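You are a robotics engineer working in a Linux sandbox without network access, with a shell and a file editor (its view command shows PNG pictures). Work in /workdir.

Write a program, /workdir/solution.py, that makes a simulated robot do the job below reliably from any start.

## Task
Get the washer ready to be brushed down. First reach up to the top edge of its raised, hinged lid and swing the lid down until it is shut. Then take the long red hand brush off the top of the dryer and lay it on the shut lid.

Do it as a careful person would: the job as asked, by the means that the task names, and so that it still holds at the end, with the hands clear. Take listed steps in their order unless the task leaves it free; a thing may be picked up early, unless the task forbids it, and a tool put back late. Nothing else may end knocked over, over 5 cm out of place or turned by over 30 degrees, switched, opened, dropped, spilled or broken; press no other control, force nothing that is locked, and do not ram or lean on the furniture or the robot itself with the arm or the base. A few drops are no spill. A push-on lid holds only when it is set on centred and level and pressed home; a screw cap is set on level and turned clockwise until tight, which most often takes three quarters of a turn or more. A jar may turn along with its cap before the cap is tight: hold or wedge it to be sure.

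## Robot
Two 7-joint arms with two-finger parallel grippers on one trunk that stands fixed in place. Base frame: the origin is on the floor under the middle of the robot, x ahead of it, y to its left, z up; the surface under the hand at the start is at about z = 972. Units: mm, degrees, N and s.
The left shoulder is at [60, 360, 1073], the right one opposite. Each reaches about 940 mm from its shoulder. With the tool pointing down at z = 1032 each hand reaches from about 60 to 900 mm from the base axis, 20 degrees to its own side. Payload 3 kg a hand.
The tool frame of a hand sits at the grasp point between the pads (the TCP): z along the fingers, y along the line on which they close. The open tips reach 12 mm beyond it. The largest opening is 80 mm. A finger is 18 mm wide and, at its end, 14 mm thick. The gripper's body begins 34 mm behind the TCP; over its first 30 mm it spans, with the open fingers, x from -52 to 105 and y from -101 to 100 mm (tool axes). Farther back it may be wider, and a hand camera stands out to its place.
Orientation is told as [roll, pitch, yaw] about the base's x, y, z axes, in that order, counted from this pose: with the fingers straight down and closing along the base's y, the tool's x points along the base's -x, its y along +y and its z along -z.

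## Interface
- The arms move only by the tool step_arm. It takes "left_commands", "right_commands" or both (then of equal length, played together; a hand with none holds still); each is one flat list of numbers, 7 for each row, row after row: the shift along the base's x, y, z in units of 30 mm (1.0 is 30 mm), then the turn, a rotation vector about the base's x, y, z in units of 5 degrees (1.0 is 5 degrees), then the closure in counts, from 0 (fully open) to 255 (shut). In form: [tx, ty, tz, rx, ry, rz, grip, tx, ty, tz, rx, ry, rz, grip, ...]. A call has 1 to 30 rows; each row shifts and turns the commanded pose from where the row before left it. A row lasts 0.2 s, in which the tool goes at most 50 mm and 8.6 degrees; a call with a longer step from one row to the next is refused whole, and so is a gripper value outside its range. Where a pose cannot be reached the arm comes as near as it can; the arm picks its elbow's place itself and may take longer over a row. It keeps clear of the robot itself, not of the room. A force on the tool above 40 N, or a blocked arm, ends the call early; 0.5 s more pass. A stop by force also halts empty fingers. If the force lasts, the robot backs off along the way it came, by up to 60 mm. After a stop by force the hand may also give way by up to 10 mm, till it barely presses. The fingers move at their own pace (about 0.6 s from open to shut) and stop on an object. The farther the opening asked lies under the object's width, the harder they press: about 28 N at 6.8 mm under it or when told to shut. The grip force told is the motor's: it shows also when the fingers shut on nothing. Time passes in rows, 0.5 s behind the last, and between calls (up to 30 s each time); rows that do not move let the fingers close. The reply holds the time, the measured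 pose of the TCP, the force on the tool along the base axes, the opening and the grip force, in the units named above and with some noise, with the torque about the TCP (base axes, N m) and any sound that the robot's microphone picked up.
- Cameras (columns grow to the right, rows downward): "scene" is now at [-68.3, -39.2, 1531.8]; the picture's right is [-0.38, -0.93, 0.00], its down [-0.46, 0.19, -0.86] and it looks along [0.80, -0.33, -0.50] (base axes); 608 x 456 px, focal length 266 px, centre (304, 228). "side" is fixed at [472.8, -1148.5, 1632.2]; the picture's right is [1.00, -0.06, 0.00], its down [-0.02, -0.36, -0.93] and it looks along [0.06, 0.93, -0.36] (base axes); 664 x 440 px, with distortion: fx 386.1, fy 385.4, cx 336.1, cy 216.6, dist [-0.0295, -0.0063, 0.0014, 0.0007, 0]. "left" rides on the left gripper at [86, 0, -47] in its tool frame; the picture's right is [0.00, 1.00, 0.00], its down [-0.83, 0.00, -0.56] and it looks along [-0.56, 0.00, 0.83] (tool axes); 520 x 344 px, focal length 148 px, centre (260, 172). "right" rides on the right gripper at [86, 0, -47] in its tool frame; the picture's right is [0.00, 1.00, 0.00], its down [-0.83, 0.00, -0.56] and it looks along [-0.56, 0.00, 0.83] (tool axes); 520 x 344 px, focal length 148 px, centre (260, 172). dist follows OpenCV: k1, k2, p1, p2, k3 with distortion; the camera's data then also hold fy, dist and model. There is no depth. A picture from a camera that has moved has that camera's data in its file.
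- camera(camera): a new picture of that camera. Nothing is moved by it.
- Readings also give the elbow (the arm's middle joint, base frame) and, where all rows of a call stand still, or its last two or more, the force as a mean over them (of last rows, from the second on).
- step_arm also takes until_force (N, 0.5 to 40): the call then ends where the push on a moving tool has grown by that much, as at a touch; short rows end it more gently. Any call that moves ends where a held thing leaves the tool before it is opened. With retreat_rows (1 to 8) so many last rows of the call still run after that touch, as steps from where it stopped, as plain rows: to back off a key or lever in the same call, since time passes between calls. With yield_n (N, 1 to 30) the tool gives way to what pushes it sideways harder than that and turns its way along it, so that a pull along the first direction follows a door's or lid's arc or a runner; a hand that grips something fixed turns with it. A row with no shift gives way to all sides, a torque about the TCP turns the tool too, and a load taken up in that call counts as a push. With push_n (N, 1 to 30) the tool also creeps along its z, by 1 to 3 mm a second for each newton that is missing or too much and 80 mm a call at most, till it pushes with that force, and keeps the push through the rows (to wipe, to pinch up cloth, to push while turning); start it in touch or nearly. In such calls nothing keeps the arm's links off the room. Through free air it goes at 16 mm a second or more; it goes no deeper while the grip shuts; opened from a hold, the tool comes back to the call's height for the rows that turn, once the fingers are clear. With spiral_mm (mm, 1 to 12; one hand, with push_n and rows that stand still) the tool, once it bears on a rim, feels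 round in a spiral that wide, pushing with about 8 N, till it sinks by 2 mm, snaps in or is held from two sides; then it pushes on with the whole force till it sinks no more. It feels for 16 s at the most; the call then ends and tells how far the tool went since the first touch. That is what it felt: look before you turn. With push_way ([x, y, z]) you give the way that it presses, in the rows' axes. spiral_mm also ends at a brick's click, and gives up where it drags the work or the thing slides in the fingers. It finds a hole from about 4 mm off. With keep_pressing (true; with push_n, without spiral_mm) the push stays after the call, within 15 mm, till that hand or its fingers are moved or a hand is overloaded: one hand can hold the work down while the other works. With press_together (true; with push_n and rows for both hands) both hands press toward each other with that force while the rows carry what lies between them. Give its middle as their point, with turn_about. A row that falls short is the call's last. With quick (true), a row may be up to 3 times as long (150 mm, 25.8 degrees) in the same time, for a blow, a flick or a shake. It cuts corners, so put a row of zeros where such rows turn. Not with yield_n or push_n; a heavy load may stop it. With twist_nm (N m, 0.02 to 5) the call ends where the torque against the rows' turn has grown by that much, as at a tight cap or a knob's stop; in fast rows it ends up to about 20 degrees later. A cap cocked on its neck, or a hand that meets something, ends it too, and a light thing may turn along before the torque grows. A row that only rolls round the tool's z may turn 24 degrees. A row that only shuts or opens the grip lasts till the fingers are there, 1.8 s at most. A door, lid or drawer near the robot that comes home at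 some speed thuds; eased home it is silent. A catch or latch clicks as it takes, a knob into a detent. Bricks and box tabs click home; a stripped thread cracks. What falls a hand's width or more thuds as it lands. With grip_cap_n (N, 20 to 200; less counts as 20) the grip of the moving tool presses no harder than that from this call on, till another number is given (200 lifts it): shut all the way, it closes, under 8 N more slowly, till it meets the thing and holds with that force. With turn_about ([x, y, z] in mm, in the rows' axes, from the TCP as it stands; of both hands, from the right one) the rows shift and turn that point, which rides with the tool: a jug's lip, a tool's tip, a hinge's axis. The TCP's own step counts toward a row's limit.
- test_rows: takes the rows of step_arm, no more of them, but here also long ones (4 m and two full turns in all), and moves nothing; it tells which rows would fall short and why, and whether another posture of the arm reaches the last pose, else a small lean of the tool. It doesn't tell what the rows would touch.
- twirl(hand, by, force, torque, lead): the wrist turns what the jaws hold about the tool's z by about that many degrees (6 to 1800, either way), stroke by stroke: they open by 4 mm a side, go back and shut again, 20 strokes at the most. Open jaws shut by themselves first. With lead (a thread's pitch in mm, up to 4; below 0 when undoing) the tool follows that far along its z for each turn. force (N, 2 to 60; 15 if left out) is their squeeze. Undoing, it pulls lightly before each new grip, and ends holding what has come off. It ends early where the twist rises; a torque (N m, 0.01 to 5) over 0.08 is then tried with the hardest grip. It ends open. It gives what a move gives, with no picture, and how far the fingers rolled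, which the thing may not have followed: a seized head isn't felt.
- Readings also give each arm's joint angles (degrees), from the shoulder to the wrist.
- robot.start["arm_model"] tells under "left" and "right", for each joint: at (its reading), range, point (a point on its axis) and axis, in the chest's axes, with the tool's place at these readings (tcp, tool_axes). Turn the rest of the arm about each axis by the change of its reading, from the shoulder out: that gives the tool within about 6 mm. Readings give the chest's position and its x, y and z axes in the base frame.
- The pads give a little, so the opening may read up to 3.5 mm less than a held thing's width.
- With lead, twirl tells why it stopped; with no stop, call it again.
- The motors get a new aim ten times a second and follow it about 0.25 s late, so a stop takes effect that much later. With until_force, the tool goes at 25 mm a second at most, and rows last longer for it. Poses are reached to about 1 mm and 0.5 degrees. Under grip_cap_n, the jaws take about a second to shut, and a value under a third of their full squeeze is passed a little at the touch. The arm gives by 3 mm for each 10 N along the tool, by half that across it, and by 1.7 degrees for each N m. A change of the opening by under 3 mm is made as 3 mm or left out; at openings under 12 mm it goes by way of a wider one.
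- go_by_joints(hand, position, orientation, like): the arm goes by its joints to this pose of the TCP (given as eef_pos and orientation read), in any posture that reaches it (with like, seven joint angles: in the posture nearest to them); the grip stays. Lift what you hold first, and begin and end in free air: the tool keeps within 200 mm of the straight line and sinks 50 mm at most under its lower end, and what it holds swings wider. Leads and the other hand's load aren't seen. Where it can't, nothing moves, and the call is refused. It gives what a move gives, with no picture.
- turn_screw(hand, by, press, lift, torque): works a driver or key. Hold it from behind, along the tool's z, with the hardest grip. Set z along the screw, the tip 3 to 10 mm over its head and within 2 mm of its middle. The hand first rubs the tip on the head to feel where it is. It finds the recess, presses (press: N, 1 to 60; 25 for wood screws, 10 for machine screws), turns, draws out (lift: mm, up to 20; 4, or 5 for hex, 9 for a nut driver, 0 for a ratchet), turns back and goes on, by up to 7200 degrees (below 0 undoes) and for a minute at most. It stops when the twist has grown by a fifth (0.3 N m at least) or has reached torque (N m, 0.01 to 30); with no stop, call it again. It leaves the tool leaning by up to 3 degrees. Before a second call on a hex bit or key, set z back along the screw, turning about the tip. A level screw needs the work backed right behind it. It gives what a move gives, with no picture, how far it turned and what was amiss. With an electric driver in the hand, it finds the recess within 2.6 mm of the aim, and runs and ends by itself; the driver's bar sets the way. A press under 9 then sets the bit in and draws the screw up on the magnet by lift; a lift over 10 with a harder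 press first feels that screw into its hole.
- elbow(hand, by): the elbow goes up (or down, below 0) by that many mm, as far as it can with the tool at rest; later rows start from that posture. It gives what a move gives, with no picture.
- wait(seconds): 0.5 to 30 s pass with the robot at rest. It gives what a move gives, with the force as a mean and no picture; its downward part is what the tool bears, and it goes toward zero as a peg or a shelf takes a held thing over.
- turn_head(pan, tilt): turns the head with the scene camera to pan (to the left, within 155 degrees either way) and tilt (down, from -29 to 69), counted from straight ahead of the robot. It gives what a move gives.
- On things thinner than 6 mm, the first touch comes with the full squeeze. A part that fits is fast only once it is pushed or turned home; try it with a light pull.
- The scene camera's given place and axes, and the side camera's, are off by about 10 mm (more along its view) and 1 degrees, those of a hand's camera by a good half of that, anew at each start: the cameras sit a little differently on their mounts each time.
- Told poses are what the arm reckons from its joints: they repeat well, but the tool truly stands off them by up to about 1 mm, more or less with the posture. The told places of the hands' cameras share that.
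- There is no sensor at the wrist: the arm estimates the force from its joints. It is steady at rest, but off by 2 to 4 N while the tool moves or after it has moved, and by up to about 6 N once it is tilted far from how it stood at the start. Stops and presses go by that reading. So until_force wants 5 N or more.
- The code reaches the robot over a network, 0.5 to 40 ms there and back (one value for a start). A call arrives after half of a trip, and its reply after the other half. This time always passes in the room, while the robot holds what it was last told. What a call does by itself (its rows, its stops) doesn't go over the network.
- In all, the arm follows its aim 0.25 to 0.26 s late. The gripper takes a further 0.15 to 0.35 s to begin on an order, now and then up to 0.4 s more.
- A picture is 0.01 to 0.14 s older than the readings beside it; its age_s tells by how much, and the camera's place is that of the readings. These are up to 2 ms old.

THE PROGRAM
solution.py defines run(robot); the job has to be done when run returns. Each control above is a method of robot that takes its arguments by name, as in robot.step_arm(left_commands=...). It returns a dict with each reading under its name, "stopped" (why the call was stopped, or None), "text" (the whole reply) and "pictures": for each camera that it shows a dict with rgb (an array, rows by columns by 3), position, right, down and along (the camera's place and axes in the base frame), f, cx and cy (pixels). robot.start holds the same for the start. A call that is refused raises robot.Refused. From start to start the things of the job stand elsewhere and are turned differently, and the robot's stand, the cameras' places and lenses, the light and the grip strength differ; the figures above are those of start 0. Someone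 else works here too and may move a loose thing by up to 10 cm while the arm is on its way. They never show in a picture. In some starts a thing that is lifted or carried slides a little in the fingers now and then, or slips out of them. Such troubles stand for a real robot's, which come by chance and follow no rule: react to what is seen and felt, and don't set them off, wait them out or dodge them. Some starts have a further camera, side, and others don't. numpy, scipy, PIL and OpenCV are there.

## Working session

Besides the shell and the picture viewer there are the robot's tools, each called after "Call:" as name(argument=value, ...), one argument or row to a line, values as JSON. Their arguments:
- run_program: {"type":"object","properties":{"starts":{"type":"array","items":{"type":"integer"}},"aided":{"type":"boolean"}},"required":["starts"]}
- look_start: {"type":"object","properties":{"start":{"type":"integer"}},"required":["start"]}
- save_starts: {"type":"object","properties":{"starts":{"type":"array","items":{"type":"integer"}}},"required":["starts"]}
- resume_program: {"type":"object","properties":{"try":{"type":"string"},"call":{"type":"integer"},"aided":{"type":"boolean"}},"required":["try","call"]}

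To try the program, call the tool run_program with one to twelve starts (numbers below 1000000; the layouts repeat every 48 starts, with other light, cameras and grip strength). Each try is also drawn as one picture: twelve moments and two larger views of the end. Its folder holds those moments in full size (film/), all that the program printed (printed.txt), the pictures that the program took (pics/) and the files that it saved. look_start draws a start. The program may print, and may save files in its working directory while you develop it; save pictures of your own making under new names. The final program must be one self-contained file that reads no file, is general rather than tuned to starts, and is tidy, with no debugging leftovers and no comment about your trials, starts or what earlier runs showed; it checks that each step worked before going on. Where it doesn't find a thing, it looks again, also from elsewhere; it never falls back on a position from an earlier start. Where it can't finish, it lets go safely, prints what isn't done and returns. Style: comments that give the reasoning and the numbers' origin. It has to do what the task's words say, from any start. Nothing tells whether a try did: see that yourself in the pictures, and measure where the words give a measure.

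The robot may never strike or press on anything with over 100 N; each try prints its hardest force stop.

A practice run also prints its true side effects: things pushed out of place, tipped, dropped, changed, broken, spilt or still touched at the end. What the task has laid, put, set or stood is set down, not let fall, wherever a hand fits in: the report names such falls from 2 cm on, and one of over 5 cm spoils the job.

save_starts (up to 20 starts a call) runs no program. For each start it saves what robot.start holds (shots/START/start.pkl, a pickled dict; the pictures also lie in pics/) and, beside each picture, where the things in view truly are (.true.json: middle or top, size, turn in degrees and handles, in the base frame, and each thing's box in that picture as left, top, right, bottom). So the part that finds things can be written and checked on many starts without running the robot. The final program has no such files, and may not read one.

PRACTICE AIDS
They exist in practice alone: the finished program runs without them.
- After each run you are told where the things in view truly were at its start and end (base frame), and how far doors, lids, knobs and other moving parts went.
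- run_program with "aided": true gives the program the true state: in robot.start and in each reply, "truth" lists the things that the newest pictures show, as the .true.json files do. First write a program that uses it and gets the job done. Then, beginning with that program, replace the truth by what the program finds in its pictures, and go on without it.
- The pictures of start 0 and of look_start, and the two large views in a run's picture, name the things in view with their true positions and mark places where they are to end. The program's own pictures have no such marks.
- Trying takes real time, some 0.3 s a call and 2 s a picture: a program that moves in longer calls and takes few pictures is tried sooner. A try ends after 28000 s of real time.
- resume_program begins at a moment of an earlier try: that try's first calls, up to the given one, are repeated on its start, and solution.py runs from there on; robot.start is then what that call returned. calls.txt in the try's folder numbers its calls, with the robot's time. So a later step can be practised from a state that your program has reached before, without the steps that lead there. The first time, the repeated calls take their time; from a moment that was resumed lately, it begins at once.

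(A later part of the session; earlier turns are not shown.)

Call:
run_program(
  starts=[38,39,40,41,42,43,44,45,46,47],
)

```text
start 38: the program ran to its end; ended at 151 s after 90 calls; force stops 0; side effects: none; picture: runs/039_start38/film.png
truly, at the start (base frame, mm): washer lid middle [846.0, 49.0, 1189.0], turned to 92.0 degrees (shut 0.0, open 104.0); hand brush middle [664.0, -547.0, 1011.0], turned 3.0 degrees
truly, at the end (base frame, mm): washer lid middle [633.0, 49.0, 985.0], turned to -0.0 degrees (shut 0.0, open 104.0); hand brush middle [626.0, 59.0, 1010.0], turned 82.0 degrees; laundry soap bar middle [772.0, -650.0, 987.0], turned -90.0 degrees
truly, parts that move: washer lid turns from 0 (shut) to 104 (open) degrees: 92 at the start, -0 to 92 on the way, -0 at the end; dryer wrinkle care dial turns from 0 (shut) to 60 (open) degrees: 0 at the start, 0 to 0 on the way, 0 at the end; dryer heat dial turns from 0 (shut) to 120 (open) degrees: 0 at the start, 0 to 0 on the way, 0 at the end; dryer timer dial turns from 0 (shut) to 180 (open) degrees: -0 at the start, -0 to -0 on the way, -0 at the end; dryer start button slides from 0 (shut) to 5 (open) mm: -0 at the start, -0 to -0 on the way, -0 at the end; washer start button slides from 0 (shut) to 5 (open) mm: -0 at the start, -0 to -0 on the way, -0 at the end; dryer door turns from 0 (shut) to 115 (open) degrees: 0 at the start, 0 to 0 on the way, 0 at the end; washer cycle dial turns from 0 (shut) to 250 (open) degrees: 0 at the start, 0 to 0 on the way, 0 at the end
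Done: the lid is shut and the brush lies on it.

start 39: the program ran to its end; ended at 79 s after 40 calls; force stops 0; side effects: none; picture: runs/039_start39/film.png
truly, at the start (base frame, mm): washer lid middle [846.0, 49.0, 1189.0], turned to 92.0 degrees (shut 0.0, open 104.0); hand brush middle [447.0, -448.0, 1011.0], turned -101.0 degrees; laundry soap bar middle [600.0, -610.0, 987.0], turned -90.0 degrees
truly, at the end (base frame, mm): washer lid middle [633.0, 49.0, 985.0], turned to -0.0 degrees (shut 0.0, open 104.0); hand brush middle [636.0, 51.0, 1031.0], turned -101.0 degrees; laundry soap bar middle [600.0, -610.0, 987.0], turned -90.0 degrees
truly, parts that move: washer lid turns from 0 (shut) to 104 (open) degrees: 92 at the start, -0 to 92 on the way, -0 at the end; dryer door turns from 0 (shut) to 115 (open) degrees: 0 at the start, 0 to 0 on the way, 0 at the end; washer start button slides from 0 (shut) to 5 (open) mm: -0 at the start, -0 to -0 on the way, -0 at the end; washer cycle dial turns from 0 (shut) to 250 (open) degrees: -0 at the start, -0 to -0 on the way, -0 at the end; washer temperature dial turns from 0 (shut) to 120 (open) degrees: 0 at the start, 0 to 0 on the way, 0 at the end; washer load size dial turns from 0 (shut) to 120 (open) degrees: 60 at the start, 60 to 60 on the way, 60 at the end
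Done: the lid is shut and the brush lies on it.

start 40: the program ran to its end; ended at 80 s after 40 calls; force stops 0; side effects: none; picture: runs/039_start40/film.png
truly, at the start (base frame, mm): washer lid middle [896.0, 249.0, 1189.0], turned to 92.0 degrees (shut 0.0, open 104.0); hand brush middle [599.0, -243.0, 1011.0], turned -55.0 degrees; laundry soap bar middle [608.0, -450.0, 987.0], turned -90.0 degrees
truly, at the end (base frame, mm): washer lid middle [683.0, 249.0, 985.0], turned to -0.0 degrees (shut 0.0, open 104.0); hand brush middle [623.0, 190.0, 1031.0], turned -84.0 degrees; laundry soap bar middle [608.0, -450.0, 987.0], turned -90.0 degrees
truly, parts that move: washer lid turns from 0 (shut) to 104 (open) degrees: 92 at the start, -0 to 92 on the way, -0 at the end; washer load size dial turns from 0 (shut) to 120 (open) degrees: 60 at the start, 60 to 60 on the way, 60 at the end; dryer heat dial turns from 0 (shut) to 120 (open) degrees: 0 at the start, 0 to 0 on the way, 0 at the end; dryer wrinkle care dial turns from 0 (shut) to 60 (open) degrees: 0 at the start, 0 to 0 on the way, 0 at the end; dryer timer dial turns from 0 (shut) to 180 (open) degrees: -0 at the start, -0 to -0 on the way, -0 at the end; washer cycle dial turns from 0 (shut) to 250 (open) degrees: 0 at the start, 0 to 0 on the way, 0 at the end; washer temperature dial turns from 0 (shut) to 120 (open) degrees: 0 at the start, 0 to 0 on the way, 0 at the end
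Done: the lid is shut and the brush lies on it.

start 41: the program ran to its end; ended at 80 s after 41 calls; force stops 0; side effects: none; picture: runs/039_start41/film.png
truly, at the start (base frame, mm): washer lid middle [796.0, -1.0, 1189.0], turned to 92.0 degrees (shut 0.0, open 104.0); hand brush middle [567.0, -444.0, 1011.0], turned 1.0 degrees; washer start button middle [862.0, -240.0, 1056.0], slid to -0.0 (shut 0.0, open 5.0); dryer heat dial middle [904.0, -506.0, 1058.0], turned to 0.0 degrees (shut 0.0, open 120.0)
truly, at the end (base frame, mm): washer lid middle [583.0, -1.0, 985.0], turned to -0.0 degrees (shut 0.0, open 104.0); hand brush middle [588.0, 3.0, 1031.0], turned 90.0 degrees; laundry soap bar middle [607.0, -700.0, 987.0], turned -90.0 degrees
truly, parts that move: washer lid turns from 0 (shut) to 104 (open) degrees: 92 at the start, -0 to 92 on the way, -0 at the end; washer start button slides from 0 (shut) to 5 (open) mm: -0 at the start, -0 to -0 on the way, -0 at the end; dryer heat dial turns from 0 (shut) to 120 (open) degrees: 0 at the start, 0 to 0 on the way, 0 at the end; dryer wrinkle care dial turns from 0 (shut) to 60 (open) degrees: 0 at the start, 0 to 0 on the way, 0 at the end; dryer timer dial turns from 0 (shut) to 180 (open) degrees: -0 at the start, -0 to -0 on the way, -0 at the end; washer cycle dial turns from 0 (shut) to 250 (open) degrees: 0 at the start, 0 to 0 on the way, 0 at the end; washer temperature dial turns from 0 (shut) to 120 (open) degrees: 0 at the start, 0 to 0 on the way, 0 at the end; washer load size dial turns from 0 (shut) to 120 (open) degrees: 60 at the start, 60 to 60 on the way, 60 at the end
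Done: the lid is shut and the brush lies on it.

start 42: the program ran to its end; ended at 86 s after 41 calls; force stops 0; side effects: none; picture: runs/039_start42/film.png
truly, at the start (base frame, mm): washer lid middle [846.0, 199.0, 1189.0], turned to 92.0 degrees (shut 0.0, open 104.0); hand brush middle [652.0, -331.0, 1011.0], turned 163.0 degrees; laundry soap bar middle [772.0, -500.0, 987.0], turned -90.0 degrees; washer load size dial middle [908.0, 445.0, 1058.0], turned to 60.0 degrees (shut 0.0, open 120.0)
truly, at the end (base frame, mm): washer lid middle [633.0, 199.0, 985.0], turned to -0.0 degrees (shut 0.0, open 104.0); hand brush middle [628.0, 193.0, 1031.0], turned -107.0 degrees; laundry soap bar middle [772.0, -500.0, 987.0], turned -90.0 degrees
truly, parts that move: washer lid turns from 0 (shut) to 104 (open) degrees: 92 at the start, -0 to 92 on the way, -0 at the end; washer load size dial turns from 0 (shut) to 120 (open) degrees: 60 at the start, 60 to 60 on the way, 60 at the end; washer start button slides from 0 (shut) to 5 (open) mm: -0 at the start, -0 to -0 on the way, -0 at the end; dryer heat dial turns from 0 (shut) to 120 (open) degrees: 0 at the start, 0 to 0 on the way, 0 at the end; dryer wrinkle care dial turns from 0 (shut) to 60 (open) degrees: 0 at the start, 0 to 0 on the way, 0 at the end; dryer timer dial turns from 0 (shut) to 180 (open) degrees: -0 at the start, -0 to -0 on the way, -0 at the end
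Done: the lid is shut and the brush lies on it.

start 43: the program ran to its end; ended at 81 s after 41 calls; force stops 0; side effects: none; picture: runs/039_start43/film.png
truly, at the start (base frame, mm): washer lid middle [846.0, 299.0, 1189.0], turned to 92.0 degrees (shut 0.0, open 104.0); hand brush middle [514.0, -241.0, 1011.0], turned 14.0 degrees; laundry soap bar middle [777.0, -400.0, 987.0], turned -90.0 degrees
truly, at the end (base frame, mm): washer lid middle [633.0, 299.0, 985.0], turned to -0.0 degrees (shut 0.0, open 104.0); hand brush middle [576.0, 229.0, 1031.0], turned -76.0 degrees; laundry soap bar middle [777.0, -400.0, 987.0], turned -90.0 degrees
truly, parts that move: washer lid turns from 0 (shut) to 104 (open) degrees: 92 at the start, -0 to 92 on the way, -0 at the end; washer start button slides from 0 (shut) to 5 (open) mm: -0 at the start, -0 to -0 on the way, -0 at the end; dryer heat dial turns from 0 (shut) to 120 (open) degrees: 0 at the start, 0 to 0 on the way, 0 at the end; dryer wrinkle care dial turns from 0 (shut) to 60 (open) degrees: 0 at the start, 0 to 0 on the way, 0 at the end
Done: the lid is shut and the brush lies on it.

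start 44: the program ran to its end; ended at 83 s after 41 calls; force stops 0; side effects: none; picture: runs/039_start44/film.png
truly, at the start (base frame, mm): washer lid middle [796.0, 49.0, 1189.0], turned to 92.0 degrees (shut 0.0, open 104.0); hand brush middle [742.0, -430.0, 1011.0], turned -26.0 degrees; washer start button middle [862.0, -190.0, 1056.0], slid to -0.0 (shut 0.0, open 5.0); dryer heat dial middle [904.0, -456.0, 1058.0], turned to 0.0 degrees (shut 0.0, open 120.0)
truly, at the end (base frame, mm): washer lid middle [583.0, 49.0, 985.0], turned to -0.0 degrees (shut 0.0, open 104.0); hand brush middle [588.0, 52.0, 1031.0], turned -86.0 degrees; laundry soap bar middle [550.0, -711.0, 987.0], turned -90.0 degrees
truly, parts that move: washer lid turns from 0 (shut) to 104 (open) degrees: 92 at the start, -0 to 92 on the way, -0 at the end; washer start button slides from 0 (shut) to 5 (open) mm: -0 at the start, -0 to -0 on the way, -0 at the end; dryer heat dial turns from 0 (shut) to 120 (open) degrees: 0 at the start, 0 to 0 on the way, 0 at the end; dryer wrinkle care dial turns from 0 (shut) to 60 (open) degrees: 0 at the start, 0 to 0 on the way, 0 at the end; dryer timer dial turns from 0 (shut) to 180 (open) degrees: -0 at the start, -0 to -0 on the way, -0 at the end; dryer start button slides from 0 (shut) to 5 (open) mm: -0 at the start, -0 to -0 on the way, -0 at the end; washer cycle dial turns from 0 (shut) to 250 (open) degrees: 0 at the start, 0 to 0 on the way, 0 at the end; washer temperature dial turns from 0 (shut) to 120 (open) degrees: 0 at the start, 0 to 0 on the way, 0 at the end
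Done: the lid is shut and the brush lies on it.

start 45: the program ran to its end; ended at 64 s after 28 calls; force stops 0; side effects: none; picture: runs/039_start45/film.png
truly, at the start (base frame, mm): washer lid middle [696.0, 549.0, 1189.0], turned to 92.0 degrees (shut 0.0, open 104.0); hand brush middle [660.0, -228.0, 1011.0], turned 171.0 degrees; dryer start button middle [808.0, -361.0, 1056.0], slid to -0.0 (shut 0.0, open 5.0); laundry soap bar middle [450.0, -211.0, 987.0], turned -90.0 degrees; dryer timer dial middle [804.0, -196.0, 1058.0], turned to -0.0 degrees (shut 0.0, open 180.0)
truly, at the end (base frame, mm): washer lid middle [483.0, 549.0, 985.0], turned to -0.0 degrees (shut 0.0, open 104.0); hand brush middle [660.0, -228.0, 1011.0], turned 171.0 degrees; laundry soap bar middle [450.0, -211.0, 987.0], turned -90.0 degrees
truly, parts that move: washer lid turns from 0 (shut) to 104 (open) degrees: 92 at the start, -0 to 92 on the way, -0 at the end; dryer start button slides from 0 (shut) to 5 (open) mm: -0 at the start, -0 to -0 on the way, -0 at the end; dryer timer dial turns from 0 (shut) to 180 (open) degrees: -0 at the start, -0 to -0 on the way, -0 at the end
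Not done: the lid is shut, but the brush is not laid on it (GiveUp: the brush lies out of reach).

start 46: the program ran to its end; ended at 84 s after 41 calls; force stops 0; side effects: none; picture: runs/039_start46/film.png
truly, at the start (base frame, mm): washer lid middle [896.0, 249.0, 1189.0], turned to 92.0 degrees (shut 0.0, open 104.0); hand brush middle [729.0, -269.0, 1011.0], turned 142.0 degrees; laundry soap bar middle [845.0, -450.0, 987.0], turned -90.0 degrees
truly, at the end (base frame, mm): washer lid middle [683.0, 249.0, 985.0], turned to -0.0 degrees (shut 0.0, open 104.0); hand brush middle [630.0, 198.0, 1031.0], turned -129.0 degrees; laundry soap bar middle [845.0, -450.0, 987.0], turned -90.0 degrees
truly, parts that move: washer lid turns from 0 (shut) to 104 (open) degrees: 92 at the start, -0 to 92 on the way, -0 at the end; dryer heat dial turns from 0 (shut) to 120 (open) degrees: 0 at the start, 0 to 0 on the way, 0 at the end; dryer wrinkle care dial turns from 0 (shut) to 60 (open) degrees: 0 at the start, 0 to 0 on the way, 0 at the end; dryer timer dial turns from 0 (shut) to 180 (open) degrees: -0 at the start, -0 to -0 on the way, -0 at the end; washer start button slides from 0 (shut) to 5 (open) mm: -0 at the start, -0 to -0 on the way, -0 at the end
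Done: the lid is shut and the brush lies on it.

start 47: the program ran to its end; ended at 84 s after 41 calls; force stops 0; side effects: none; picture: runs/039_start47/film.png
truly, at the start (base frame, mm): washer lid middle [796.0, -1.0, 1189.0], turned to 92.0 degrees (shut 0.0, open 104.0); hand brush middle [679.0, -680.0, 1011.0], turned 79.0 degrees
truly, at the end (base frame, mm): washer lid middle [583.0, -1.0, 985.0], turned to -0.0 degrees (shut 0.0, open 104.0); hand brush middle [588.0, 2.0, 1031.0], turned 79.0 degrees; laundry soap bar middle [494.0, -700.0, 987.0], turned -90.0 degrees
truly, parts that move: washer lid turns from 0 (shut) to 104 (open) degrees: 92 at the start, -0 to 92 on the way, -0 at the end; dryer timer dial turns from 0 (shut) to 180 (open) degrees: -0 at the start, -0 to -0 on the way, -0 at the end; dryer wrinkle care dial turns from 0 (shut) to 60 (open) degrees: 0 at the start, 0 to 0 on the way, 0 at the end; dryer heat dial turns from 0 (shut) to 120 (open) degrees: 0 at the start, 0 to 0 on the way, 0 at the end; dryer start button slides from 0 (shut) to 5 (open) mm: -0 at the start, -0 to -0 on the way, -0 at the end; washer start button slides from 0 (shut) to 5 (open) mm: -0 at the start, -0 to -0 on the way, -0 at the end; washer cycle dial turns from 0 (shut) to 250 (open) degrees: -0 at the start, -0 to -0 on the way, -0 at the end; washer temperature dial turns from 0 (shut) to 120 (open) degrees: 0 at the start, 0 to 0 on the way, 0 at the end
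Done: the lid is shut and the brush lies on it.
```

```bash
cd /workdir; md5sum solution.py; wc -l dev/p*.py; ls runs | tail -30; cat dev/p6_job.py
```

```text
f85637310d7fc0c4ff3e09f755bf66b8  solution.py
  191 dev/p1_motion.py
  107 dev/p2_view.py
  121 dev/p3_washer.py
  174 dev/p4_brush.py
  107 dev/p4_old.py
  172 dev/p5_lid.py
  290 dev/p6_job.py
  228 dev/p6_old.py
 1390 total
035_start56
035_start60
035_start63
035_start66
035_start71
035_start72
035_start75
035_start77
035_start78
036_start32
036_start33
036_start34
036_start35
036_start36
036_start37
037_start36
037_start53
037_start84
038_start24
038_start36
039_start38
039_start39
039_start40
039_start41
039_start42
039_start43
039_start44
039_start45
039_start46
039_start47


# ----------------------------------------------------------------------- moving the brush

# Places in washer axes for a hand that looks down on the dryer, between the machines or on the lid.
DRYER_LOOKOUT, GAP_LOOKOUT, LID_LOOKOUT = (-330, -640, 290), (-400, -330, 290), (-300, 0, 290)
SEEN = 0.55     # a fit counts where picture and drawing share well over half of their area
HOVER = 180.0   # height of the TCP over the tops for the close look
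# The bristles travel this far over the dryer: 15 mm over the soap, 25 mm over the lid, and
# low enough for a slip to do no harm.
CARRY = 45.0
SQUEEZE = 8.0   # mm asked under a thing's width: the full grip, yet empty fingers shut no farther
# Corners of the fingers, the gripper's body and its camera, in tool axes.
HAND = np.vstack([corners((-9, 9), (-54, 54), [TIP]), corners((-22, 22), (-101, 101), (-34, -100)),
                  corners((-52, 105), (-45, 45), (-45, -100))])
# Grips for each rest, the best first: the TCP in the brush's own axes, the width there, and the
# leans toward the handle's end that keep the gripper's body off the brush. Standing, it is held
# by the head, near its balance point. Lying, the handle is easier to get round; where something
# is in the way there, the block of head and bristles is next.
GRIPS = {0: [((x, 0, 51), 36, (0, 6, -6, 12, -12)) for x in (35, 55, 15, 80)],
         90: [((-42, 0, 60), 22, (0, -6, 10, 20)), ((35, 0, 30), 58, (0, 6, -6)),
              ((-58, 0, 60), 22, (0, -6, 10, 20)), ((70, 0, 30), 58, (0, 6, -6)),
              ((-72, 0, 60), 22, (0, -6, 10, 20))],
         180: [((-45, 0, 49), 22, (12, 22)), ((35, 0, 26), 22, (0, 6, -6)),
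               ((-60, 0, 49), 22, (12, 22)), ((70, 0, 26), 22, (0, 6, -6)), ((-45, 0, 44), 22, [0])]}
# The attitude is the hand's as it grips; in the unrolled one the brush hangs as it lay before.
Grasp = collections.namedtuple("Grasp", "position attitude unrolled width opening")


def go_to_lookout(arm, washer, place):
    attitude = washer.axes @ DOWN
    arm.swing_to(arm.within_reach(washer.at(place), attitude), attitude)


def park(arm, washer):
    """Out of the other arm's way and clear of everything: the right hand high over the dryer,
    the left one high up beside its shoulder."""
    if arm.name == "right":
        go_to_lookout(arm, washer, DRYER_LOOKOUT)
    else:
        arm.swing_to(arm.shoulder + [280, 190, 300], DOWN)


def locate_brush(arm, washer, right):
    """Look from where the hand is, then from the other lookouts and from the head."""
    def views():
        yield hand_view(arm, calibrate=not arm.mounts)
        if arm is not right:
            go_to_lookout(arm, washer, LID_LOOKOUT)
            yield hand_view(arm)
            park(arm, washer)
        for place in (GAP_LOOKOUT, LID_LOOKOUT, DRYER_LOOKOUT):
            go_to_lookout(right, washer, place)
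            yield hand_view(right, calibrate=True)
        yield from head_views(arm.robot)

    for view in views():
        brush, score = search_brush(view, washer)
        if score > SEEN:
            return brush
    raise GiveUp("the brush was not found on the machines")


def clears_consoles(washer, position, attitude):
    """The consoles rise from 42 mm (washer) and 87 mm (dryer) behind the hinge and lean back
    by 0.48 mm a mm. Their dials stand out by 16 mm; 12 mm more are kept as a margin."""
    x, y, z = washer.local(position + HAND @ attitude.T).T
    return np.all(x < np.where(y > -365, 42, 87) + 0.48 * (z + HINGE_RISE) - 28)


def grasps(arm, washer, brush, retry):
    """The grips that the arm reaches, the best first. Each retry begins with another one.

    The hand stands upright if it can. Where the brush is far off or close to a console, the
    hand leans along the brush or rolls across it, back toward the shoulder.
    """
    grips = GRIPS[abs(brush.roll)]
    # The wrist has the most room at a yaw of about 75 degrees toward the other arm.
    easy = -75 * np.sign(arm.shoulder[1])
    yaws = sorted((brush.yaw, brush.yaw + 180), key=lambda yaw: abs((yaw - easy + 180) % 360 - 180))
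    choices = [(5 * flip + 4 * ((rank - retry) % len(grips)) + abs(lean) / 2 + roll,  # in degrees of roll
                yaw, own, width, lean, roll)
               for flip, yaw in enumerate(yaws) for rank, (own, width, leans) in enumerate(grips)
               for lean in leans for roll in (0, 4, 8, 14, 22, 30)]
    along, across = brush.axes.T[:2]
    for _, yaw, own, width, lean, roll in sorted(choices):
        position, opening = brush.on_brush(np.array(own)), min(OPEN, 2 * width + 8)
        axis = along * np.sign((position - arm.shoulder) @ across)
        attitude = turn(axis, roll) @ turn(across, brush.tilt - lean) @ turn(Z, yaw) @ DOWN
        # The finger tips, 14 mm thick, keep 4 mm over the surface all the way as they shut;
        # 9 mm higher they still grip.
        tips = position + corners((-9, 9), np.linspace(-1, 1, 9) * (opening / 2 + 14), [TIP]) @ attitude.T
        lift = max(0, (washer.surface(tips) + 4 - tips[:, 2]).max())
        position = position + lift * Z
        if (lift < 9 and clears_consoles(washer, position, attitude)
                and arm.posture(position + CARRY * Z, attitude) is not None):
            # Rolled fingers tilt the brush by up to 4 degrees before friction locks it. That is
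            # taken back, because on its bristles it topples from about 8 degrees.
            yield Grasp(position, attitude, turn(axis, -min(3.5, roll / 3)) @ attitude, width, opening)


def plan_carry(arm, washer, brush, grasp):
    """Poses that take the held brush to above the lid's middle, or as near to it as the arm
    gets, or None. The last one is where the brush touches down."""
    position, untilt = grasp.position, turn(brush.axes[:, 1], -brush.tilt)
    level = untilt @ grasp.unrolled
    own = (position - brush.middle) @ brush.own_axes + BLOCK_MIDDLE
    middle = washer.at([-LID_LENGTH / 2, 0, LID_FACE])
    rest_height = Brush(washer, *middle[:2], brush.yaw, brush.roll).on_brush(own)[2]
    lifted = np.r_[position[:2], rest_height - washer.lid_top + washer.top + CARRY]
    # The brush first comes forward to where its handle, 180 mm long, swings clear of the consoles.
    clear = lifted - max(0, washer.local(lifted)[0] + 170) * washer.axes[:, 0]
    clear = arm.within_reach(clear, level)
    inward = unit((arm.shoulder - middle) * [1, 1, 0])
    options = []
    for swing, distance in itertools.product(range(-90, 91, 15), range(0, 400, 15)):
        laid = Brush(washer, *(middle + distance * inward)[:2], brush.yaw + swing, brush.roll)
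        if washer.lid_margin(laid.at([[x, 0, 0] for x in BLOCK_X])).min() > 30:
            overhang = max(0, 30 - washer.lid_margin(laid.outline()).min())
            # The gap between the machines is as wide as the brush, so it is crossed at right angles.
            lengthwise = (laid.axes[:, 0] @ washer.axes[:, 0]) ** 2 * (washer.lid_margin(position) < 0)
            options.append((distance + 0.3 * abs(swing) + 2 * overhang + 100 * lengthwise, laid))
    joints = arm.posture(position + CARRY * Z, grasp.attitude)
    for _, laid in sorted(options, key=lambda option: option[0]):
        down, turned = laid.on_brush(own), laid.own_axes @ brush.own_axes.T @ grasp.unrolled
        over = np.r_[down[:2], lifted[2]]
        way = [(lifted, untilt @ grasp.attitude), (clear, level),
               (clear, turned), (over, turned), (down, turned)]
        if arm.posture(over, turned) is not None and arm.follows(way, joints):
            return way
    return None


def plan_move(arm, washer, brush, retry):
    """The best of the first few grips from which there is a way to the lid: (grasp, way)."""
    for grasp in itertools.islice(grasps(arm, washer, brush, retry), 8):
        way = plan_carry(arm, washer, brush, grasp)
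        if way is not None:
            return grasp, way
    return None, None


def has_moved(before, after, tolerance):
    """Whether the head has shifted across the fingers by over the tolerance, or the brush
    has shifted along them by twice that, turned or rolled over."""
    along, across, _ = np.abs((after.at(BALANCE_X * X) - before.at(BALANCE_X * X)) @ before.axes)
    turned = abs((after.yaw - before.yaw + 180) % 360 - 180)
    return across > tolerance or along > 2 * tolerance or turned > tolerance or after.roll != before.roll


def holds(arm):
    """Whether something keeps the fingers farther apart than they were told to be."""
    return arm.width > arm.opening + 3


def let_go(arm, washer):
    """Open the fingers 15 mm clear of either side, go straight up out of the brush's way, and on
    to the hover height, where they open fully."""
    arm.set_opening(min(OPEN, arm.width + 30))
    position, attitude = arm.aim
    above = arm.within_reach(np.r_[position[:2], washer.top + HOVER], attitude)
    arm.move((position + np.clip(above[2] - position[2], 0, 35) * Z, attitude), (above, attitude, OPEN),
             speed=120, rest=3)


def hover_over(arm, brush, attitude):
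    """The camera sees some 130 mm to its own side of the TCP, so a little that way from the
    brush's middle all of the brush is in view."""
    position = brush.foot + 20 * attitude[:, 0] * [1, 1, 0] + HOVER * Z
    arm.swing_to(arm.within_reach(position, attitude), attitude)


def still_there(arm, washer, brush):
    """Whether the brush is within 8 mm of its place; the open fingers pass it by 15 mm or more."""
    view = hand_view(arm)
    seen, score = fit_brush(view, brush_colours(view), washer, brush)
    return score > SEEN and not has_moved(brush, seen, 8)


def pick_up(arm, washer, brush, retry):
    """Get the fingers round the brush and shut them. Someone may move it meanwhile, so it is
    looked at from above and again from just over it. Returns the way to the lid, or None with
    the hand open and raised."""
    rough, _ = plan_move(arm, washer, brush, retry)
    if rough is None:
        raise GiveUp("the brush lies out of reach")
    hover_over(arm, brush, rough.attitude)
    seen, score = search_brush(hand_view(arm), washer, brush)
    if score < SEEN or has_moved(brush, seen, 20):
        return None
    brush = seen
    grasp, way = plan_move(arm, washer, brush, retry)
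    if grasp is None:
        return None
    if np.linalg.norm(turn_between(rough.attitude, grasp.attitude)) > 45:
        hover_over(arm, brush, grasp.attitude)

    # At 45 mm up the tips are just over the brush; from there on, any touch ends the descent.
    # That touch is the only guard on a retry, and for a brush on its back, whose bristles hide
    # its handle from so close.
    position, attitude = grasp[:2]
    blocked = arm.move((position + CARRY * Z, attitude), speed=100)
    if not blocked and (retry > 0 or brush.roll == 180 or still_there(arm, washer, brush)):
        if grasp.opening < OPEN:
            arm.set_opening(grasp.opening)
        arm.move((position, attitude), until_force=10)
        if arm.position[2] > position[2] + 6:
            arm.shift(10 * Z, speed=50)  # off what is in the way: opening would drag it along
        else:
            arm.set_opening(grasp.width - SQUEEZE)
            if holds(arm) and arm.width < grasp.width + 6:
                return way
    let_go(arm, washer)
    return None


def set_down(arm, height):
    """Lower the hand until what it holds stands on something, at about this height of the TCP.
    A touch that comes early may be the end of a brush that hangs askew: a firmer push levels it.
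    Returns whether the brush was set down from the grip that it was taken in."""
    position, attitude = arm.aim
    for force in (8, 14):
        touched = arm.move((np.r_[position[:2], height - 12], attitude), until_force=force)
        if not touched or not holds(arm) or arm.position[2] < height + 4:
            break
    return bool(touched) and holds(arm) and arm.position[2] < height + 12


def carry(arm, washer, way):
    """Take the held brush along the way and set it down. Returns whether it stayed in the hand."""
    stopped = arm.move(way[0], speed=80) or not holds(arm) or arm.move(*way[1:-1], speed=120, spin=35)
    if stopped:
        arm.move(rest=3)  # fingers that have lost the brush need this long to show it
    lowest = way[-1][0][2] - (washer.lid_top - washer.top) * bool(stopped)
    laid = holds(arm) and set_down(arm, lowest) and not stopped
    let_go(arm, washer)
    return laid


def lay_brush(left, right, washer):
    """Pick, carry, set down and look, until the brush is seen to lie well on the lid. One that
    slipped onto the lid is picked up and laid anew. The left hand takes over where the lid's
    middle is too far off for the right one."""
    middle = washer.at([-LID_LENGTH / 2, 0, LID_FACE])
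    arm, laid, misses = right, False, 0
    for _ in range(20):
        brush = locate_brush(arm, washer, right)
        done = laid and washer.lid_margin(brush.outline()).min() > 20
        if done and (arm is left or np.linalg.norm(brush.foot - middle) < 120):
            return
        nearer = left if washer.local(brush.foot)[1] > -LID_HALF_WIDTH and brush.foot[1] > 0 else right
        if done and plan_move(nearer, washer, brush, 0)[0] is None:
            return
        if nearer is not arm:
            park(arm, washer)
            arm = nearer
        way = pick_up(arm, washer, brush, misses // 2)  # one miss may just be a brush that was moved
        misses = misses + 1 if way is None else 0
        if way is not None:
            laid = carry(arm, washer, way)
    raise GiveUp("the brush did not come to lie on the lid")


def clear_hands(arms, washer):
    """Let go of whatever is held, once it is supported, and take both hands away."""
    for arm in arms:
        try:
            if holds(arm):
                set_down(arm, washer.top + 18)
            if arm.opening < OPEN or arm.position[2] < washer.top + HOVER - 10:
                let_go(arm, washer)
            park(arm, washer)
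        except (GiveUp, arm.robot.Refused) as trouble:
            print(f"The {arm.name} hand could not be taken away: {trouble}")


def run(robot):
    left, right = Arm(robot, "left"), Arm(robot, "right")
    washer, undone = None, "the lid is not shut and the brush is not on it"
    try:
        washer = locate_washer(robot, left, right)
        shut_lid(left, washer)
        undone = "the lid is shut, but the brush is not laid on it"
        park(left, washer)
        lay_brush(left, right, washer)
        print("Done: the lid is shut and the brush lies on it.")
    except Exception as trouble:  # whatever the reason, the hands still have to let go and leave
        print(f"Not done: {undone} ({type(trouble).__name__}: {trouble}).")
    if washer is not None:
        clear_hands((left, right), washer)
```

```bash
cd /workdir; cat dev/p1_motion.py dev/p2_view.py
```

```text
"""Swing the washer's lid shut, then lay the hand brush from the dryer on it.

The left hand finds the washer by its dark opening, hooks the top edge of the lid, eases it down
and presses it into its catch. The right hand finds the brush by its colours, grips it, carries
it low across the machines and sets it down by touch. Units: mm, degrees, N; base frame.
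"""
import collections
import itertools

import cv2
import numpy as np
from scipy.ndimage import map_coordinates
from scipy.optimize import least_squares, minimize
from scipy.spatial import ConvexHull
from scipy.spatial.transform import Rotation

X, Y, Z = np.eye(3)


class GiveUp(Exception):
    """A step cannot be finished; the message says what is not done."""


def turn(axis, degrees):
    return Rotation.from_rotvec(np.asarray(axis, float) * degrees, degrees=True).as_matrix()


def turn_between(first, second):
    """Rotation vector in degrees, base axes, that takes one attitude to the other."""
    return Rotation.from_matrix(second @ first.T).as_rotvec(degrees=True)


def unit(vector):
    return vector / np.linalg.norm(vector)


# ------------------------------------------------------------------------------- the arms

DOWN = np.diag([-1.0, 1.0, -1.0])  # tool axes at orientation [0, 0, 0]
OPEN = 80.0                        # largest opening
TIP = 12.0                         # the finger tips reach this far beyond the TCP
JOINT_MARGIN = 6.0                 # degrees kept from the joints' limits when planning


class Arm:
    """One arm: its readings, its kinematics and straight moves through given poses."""

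    def __init__(self, robot, name):
        self.robot, self.name = robot, name
        self.reply = robot.start
        self.opening = OPEN
        self.aim = (self.position, self.attitude)
        self.mounts = []  # what its camera's pictures have told of the camera's true place
        model = robot.start["arm_model"][name]
        chest, axes = np.array(robot.start["chest position"]), np.array(robot.start["chest axes"])
        self.zero = np.array(model["at"])
        self.limits = np.array(model["range"])
        self.points = chest + np.array(model["point"]) @ axes
        self.axes = np.array([unit(axis) for axis in np.array(model["axis"]) @ axes])
        self.tool = (chest + np.array(model["tcp"]) @ axes, (np.array(model["tool_axes"]) @ axes).T)
        self.shoulder = self.points[0]

    @property
    def position(self):
        return np.array(self.reply[self.name + "_eef_pos"], float)

    @property
    def attitude(self):
        angles = self.reply[self.name + "_orientation"]
        return Rotation.from_euler("xyz", angles, degrees=True).as_matrix() @ DOWN

    @property
    def width(self):
        return self.reply[self.name + "_grip_width"]

    @property
    def joints(self):
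        return np.array(self.reply[self.name + "_joint angles"], float)

    def forward(self, joints):
        """TCP, tool axes and Jacobian (per radian) at these joint angles."""
        turns = Rotation.from_rotvec(self.axes * (joints - self.zero)[:, None], degrees=True)
        total, shift, points, axes = np.eye(3), np.zeros(3), [], []
        for point, axis, step in zip(self.points, self.axes, turns.as_matrix()):
            points.append(total @ point + shift)
            axes.append(total @ axis)
            shift = shift + total @ (point - step @ point)
            total = total @ step
        tcp, axes = total @ self.tool[0] + shift, np.array(axes)
        return tcp, total @ self.tool[1], np.hstack([np.cross(axes, tcp - points), axes]).T

    def solve(self, position, attitude, seed):
        """Joint angles near the seed that reach the pose with some room to spare, or None."""
        low, high = self.limits[:, 0] + JOINT_MARGIN, self.limits[:, 1] - JOINT_MARGIN
        low[3] = 42.0  # the elbow is straight at 27 degrees; 15 more leave some 6 mm of reach
        weight = np.array([1, 1, 1, 300, 300, 300.0])  # a radian counts as 300 mm
        joints = np.clip(seed, low, high)
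        for _ in range(40):
            tcp, axes, jacobian = self.forward(joints)
            error = weight * np.r_[position - tcp, np.radians(turn_between(axes, attitude))]
            if np.linalg.norm(error) < 1:
                return joints
            jacobian = weight[:, None] * jacobian
            for _ in range(2):  # the second pass leaves out joints that push against a limit
                damped = jacobian @ jacobian.T + 200 * np.eye(6)
                step = np.degrees(jacobian.T @ np.linalg.solve(damped, error))
                jacobian[:, ((joints <= low) & (step < 0)) | ((joints >= high) & (step > 0))] = 0
            if np.abs(step).max() < 0.02:
                break
            joints = np.clip(joints + step * min(1, 20 / np.abs(step).max()), low, high)
        return None

    def posture(self, position, attitude):
        """The plain elbow-up posture for a pose, or None where it is out of reach."""
        offset = position - 200 * attitude[:, 2] - self.shoulder  # about where the wrist is
        heading = np.degrees(np.arctan2(offset[1], offset[0]))
        seed = np.array([heading * self.axes[0][2], 0, 0, 90, 0, 70, 0])
        _, axes, jacobian = self.forward(seed)
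        roll = Rotation.from_matrix(attitude @ axes.T).as_quat()
        twist = 2 * np.degrees(np.arctan2(roll[:3] @ jacobian[3:, 6], roll[3]))
        middle = self.limits[6].mean()
        seed[6] = middle + (twist - middle + 180) % 360 - 180
        joints = self.solve(position, attitude, seed)
        # Postures that the solver twists far out of the arm's upright plane are not wanted.
        return joints if joints is not None and abs(joints[2]) < 45 and abs(joints[4]) < 75 else None

    def swing_to(self, position, attitude):
        """Go by the joints through free air, so that the posture on arrival is known."""
        joints = self.posture(position, attitude)
        if joints is None:
            raise GiveUp(f"the {self.name} arm does not reach {np.round(position)}")
        angles = Rotation.from_matrix(attitude @ DOWN).as_euler("xyz", degrees=True)
        self.reply = self.robot.go_by_joints(hand=self.name, position=position.tolist(),
                                             orientation=angles.tolist(), like=joints.tolist())
        self.aim = (position, attitude)
        if np.linalg.norm(self.position - position) > 15:
            raise GiveUp(f"the {self.name} arm was stopped on its way: {self.reply['stopped']}")

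    def follows(self, poses, joints):
        """Whether the arm can go straight through the poses from these joint angles."""
        here, facing, _ = self.forward(joints)
        for position, attitude, *_ in poses:
            twist = turn_between(facing, attitude)
            count = 1 + int(max(np.linalg.norm(position - here) / 100, np.linalg.norm(twist) / 30))
            for share in np.arange(1, count + 1) / count:
                joints = self.solve(here + share * (position - here), turn(twist, share) @ facing, joints)
                if joints is None:
                    return False
            here, facing = position, attitude
        return True

    def within_reach(self, position, attitude):
        """The position, drawn level toward the shoulder as far as is needed to reach it."""
        inward = unit((self.shoulder - position) * [1, 1, 0])
        for distance in range(0, 400, 15):
            if self.posture(position + distance * inward, attitude) is not None:
                return position + distance * inward
        raise GiveUp(f"the {self.name} arm does not get near {np.round(position)}")

    def move(self, *poses, speed=150.0, spin=30.0, rest=0, **options):
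        """Go straight through (position, attitude[, opening]) poses at mm/s and degrees/s.

        Rows count from the commanded pose, which differs from the measured one under load,
        so they are reckoned from the last aim. Returns why the move was stopped, or None.
        """
        here, facing = self.aim
        rows = []
        for position, attitude, *opening in poses:
            shift, twist = position - here, turn_between(facing, attitude)
            seconds = max(np.linalg.norm(shift) / speed, np.linalg.norm(twist) / spin)
            count = max(1, int(np.ceil(seconds / 0.2)))  # a row lasts 0.2 s
            last = opening[0] if opening else self.opening
            for gap in np.linspace(self.opening, last, count + 1)[1:]:
                rows.append([*(shift / count / 30), *(twist / count / 5), round(255 * (1 - gap / OPEN))])
            here, facing, self.opening = position, attitude, last
        rows += [[0] * 6 + [round(255 * (1 - self.opening / OPEN))]] * rest
        self.aim = (here, facing)
        for first in range(0, len(rows), 30):
            commands = [float(value) for row in rows[first:first + 30] for value in row]
            self.reply = self.robot.step_arm(**{self.name + "_commands": commands}, **options)
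            if self.reply["stopped"]:
                self.aim = (self.position, self.attitude)
                return self.reply["stopped"]
        return None

    def shift(self, offset, **options):
        return self.move((self.aim[0] + offset, self.aim[1]), **options)

    def set_opening(self, opening):
        """Work the fingers with the tool at rest; the row lasts until they are there."""
        self.move((*self.aim, opening), rest=1)


# ---------------------------------------------------------------------------- the cameras

class View:
    """One picture with its camera. The mount corrects the camera's told place:
    a shift in mm and a turn in degrees, both in the camera's own axes."""

    def __init__(self, picture, mount=None):
        self.picture = picture
        self.origin = np.array(picture["position"], float)
        self.axes = np.array([picture["right"], picture["down"], picture["along"]], float)
        self.mount = np.zeros(6) if mount is None else mount
        # Steps in the logarithm of the brightness hardly depend on the exposure.
        rgb = np.array(picture["rgb"][:, :, :3], np.float32)
        self.shade = np.log(cv2.GaussianBlur(rgb.mean(axis=2), (0, 0), 0.7) + 12)
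        white = np.median(rgb[self.shade >= np.median(self.shade)], axis=0)  # the machines
        self.rgb = rgb * white.mean() / (white + 1)                          # without the colour cast
        self.clear = np.ones(self.shade.shape, np.uint8)  # 0 where the hand itself is in the way

    def project(self, points, mount=None):
        """Pixels (column, row) of base-frame points; far outside for those behind the camera."""
        mount = self.mount if mount is None else mount
        local = ((points - self.origin) @ self.axes.T - mount[:3]) @ turn(mount[3:], 1)
        x, y = np.moveaxis(local[..., :2] / np.maximum(local[..., 2:], 1), -1, 0)
        lens = self.picture
        if lens.get("dist") is not None:
            k1, k2, p1, p2, k3 = lens["dist"]
            r2 = np.minimum(x * x + y * y, 5)  # the polynomial folds back far outside the picture
            gain = 1 + r2 * (k1 + r2 * (k2 + r2 * k3))
            x, y = (x * gain + 2 * p1 * x * y + p2 * (r2 + 2 * x * x),
                    y * gain + 2 * p2 * x * y + p1 * (r2 + 2 * y * y))
        pixels = np.stack([lens["cx"] + lens["f"] * x, lens["cy"] + lens.get("fy", lens["f"]) * y], -1)
        return np.where(local[..., 2:] > 1, np.clip(pixels - 0.5, -9999, 9999), -9999)

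    def inside(self, pixels, margin=2):
        size = np.array(self.shade.shape[::-1])
        return np.all((pixels > margin) & (pixels < size - 1 - margin), axis=-1)


def sample(image, pixels):
    """The image's values at fractional pixels; outside it, those of its border."""
    return map_coordinates(image, [pixels[..., 1], pixels[..., 0]], order=1, mode="nearest")


def corners(*spans):
    return np.array(list(itertools.product(*spans)), float)


# The black pad on each open finger, in tool axes, from close pictures of the hand.
PAD = ((-9.0, 9.0), (41.0, 49.2), (-4.3, 11.5))


def find_mount(view, arm):
    """A hand camera sits some 5 mm off its told place. The shift that lays both open pads
    on their dark outlines in the picture corrects that. Returns (mount, contrast)."""
    points, normals = [], []
    for side in (1, -1):
        box = arm.position + (corners(*PAD) * [1, side, 1]) @ arm.attitude.T
        pixels = view.project(box, np.zeros(6))
        ring = cv2.convexHull(pixels.astype(np.float32), returnPoints=False).ravel()
        for a, b in zip(ring, np.roll(ring, 1)):
            along = pixels[b] - pixels[a]
            outward = unit(along[::-1] * [1, -1])
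            outward *= np.sign(outward @ (pixels[a] - pixels.mean(axis=0)))
            for share in np.linspace(0, 1, int(np.linalg.norm(along) / 2) + 2)[1:-1]:
                points.append(box[a] + share * (box[b] - box[a]))
                normals.append(outward)
    points, normals = np.array(points), np.array(normals)
    best = np.zeros(3)
    for step, count, probe in ((2.0, 10, 3.0), (0.4, 5, 1.5)):
        shifts = best + corners(*[step * np.arange(-count, count + 1)] * 3) * [1, 1, 1.6]
        pixels = view.project(points - (shifts @ view.axes)[:, None], np.zeros(6))
        steps = sample(view.shade, pixels + probe * normals) - sample(view.shade, pixels - probe * normals)
        contrast = np.clip(steps, -0.7, 0.7).mean(axis=1)
        best = shifts[np.argmax(contrast)]
    return np.r_[best, 0, 0, 0], contrast.max()


def mask_hand(view, arm):
    """Mark the open fingers and the gripper's body, which hide what is behind them."""
    finger = np.vstack([corners(*PAD), corners((-12, 12), (45, 85), [-34])])
    for body in (finger, finger * [1, -1, 1], corners((-32, 22), (-101, 101), (-34, -45))):
        pixels = view.project(arm.position + body @ arm.attitude.T)
        cv2.fillConvexPoly(view.clear, cv2.convexHull(np.int32(pixels)), 0)


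def hand_view(arm, picture=None, calibrate=False):
    """A view from the open hand. Calibrate only with nothing dark close to the pads."""
    if picture is None:
        picture = arm.robot.camera(camera=arm.name)["pictures"][arm.name]
    view = View(picture)
    if calibrate:
        mount, contrast = find_mount(view, arm)
        if contrast > 0.25:  # a black pad is at least that much darker than what is around it
            arm.mounts.append(mount)
    if arm.mounts:
        view.mount = np.median(arm.mounts, axis=0)
    mask_hand(view, arm)
    return view


def head_views(robot):
    """Views from the head, turned across all that lies in front of the robot."""
    for pan in (0, -35, 35):
        robot.turn_head(pan=pan, tilt=35)
        yield View(robot.camera(camera="scene")["pictures"]["scene"])
```

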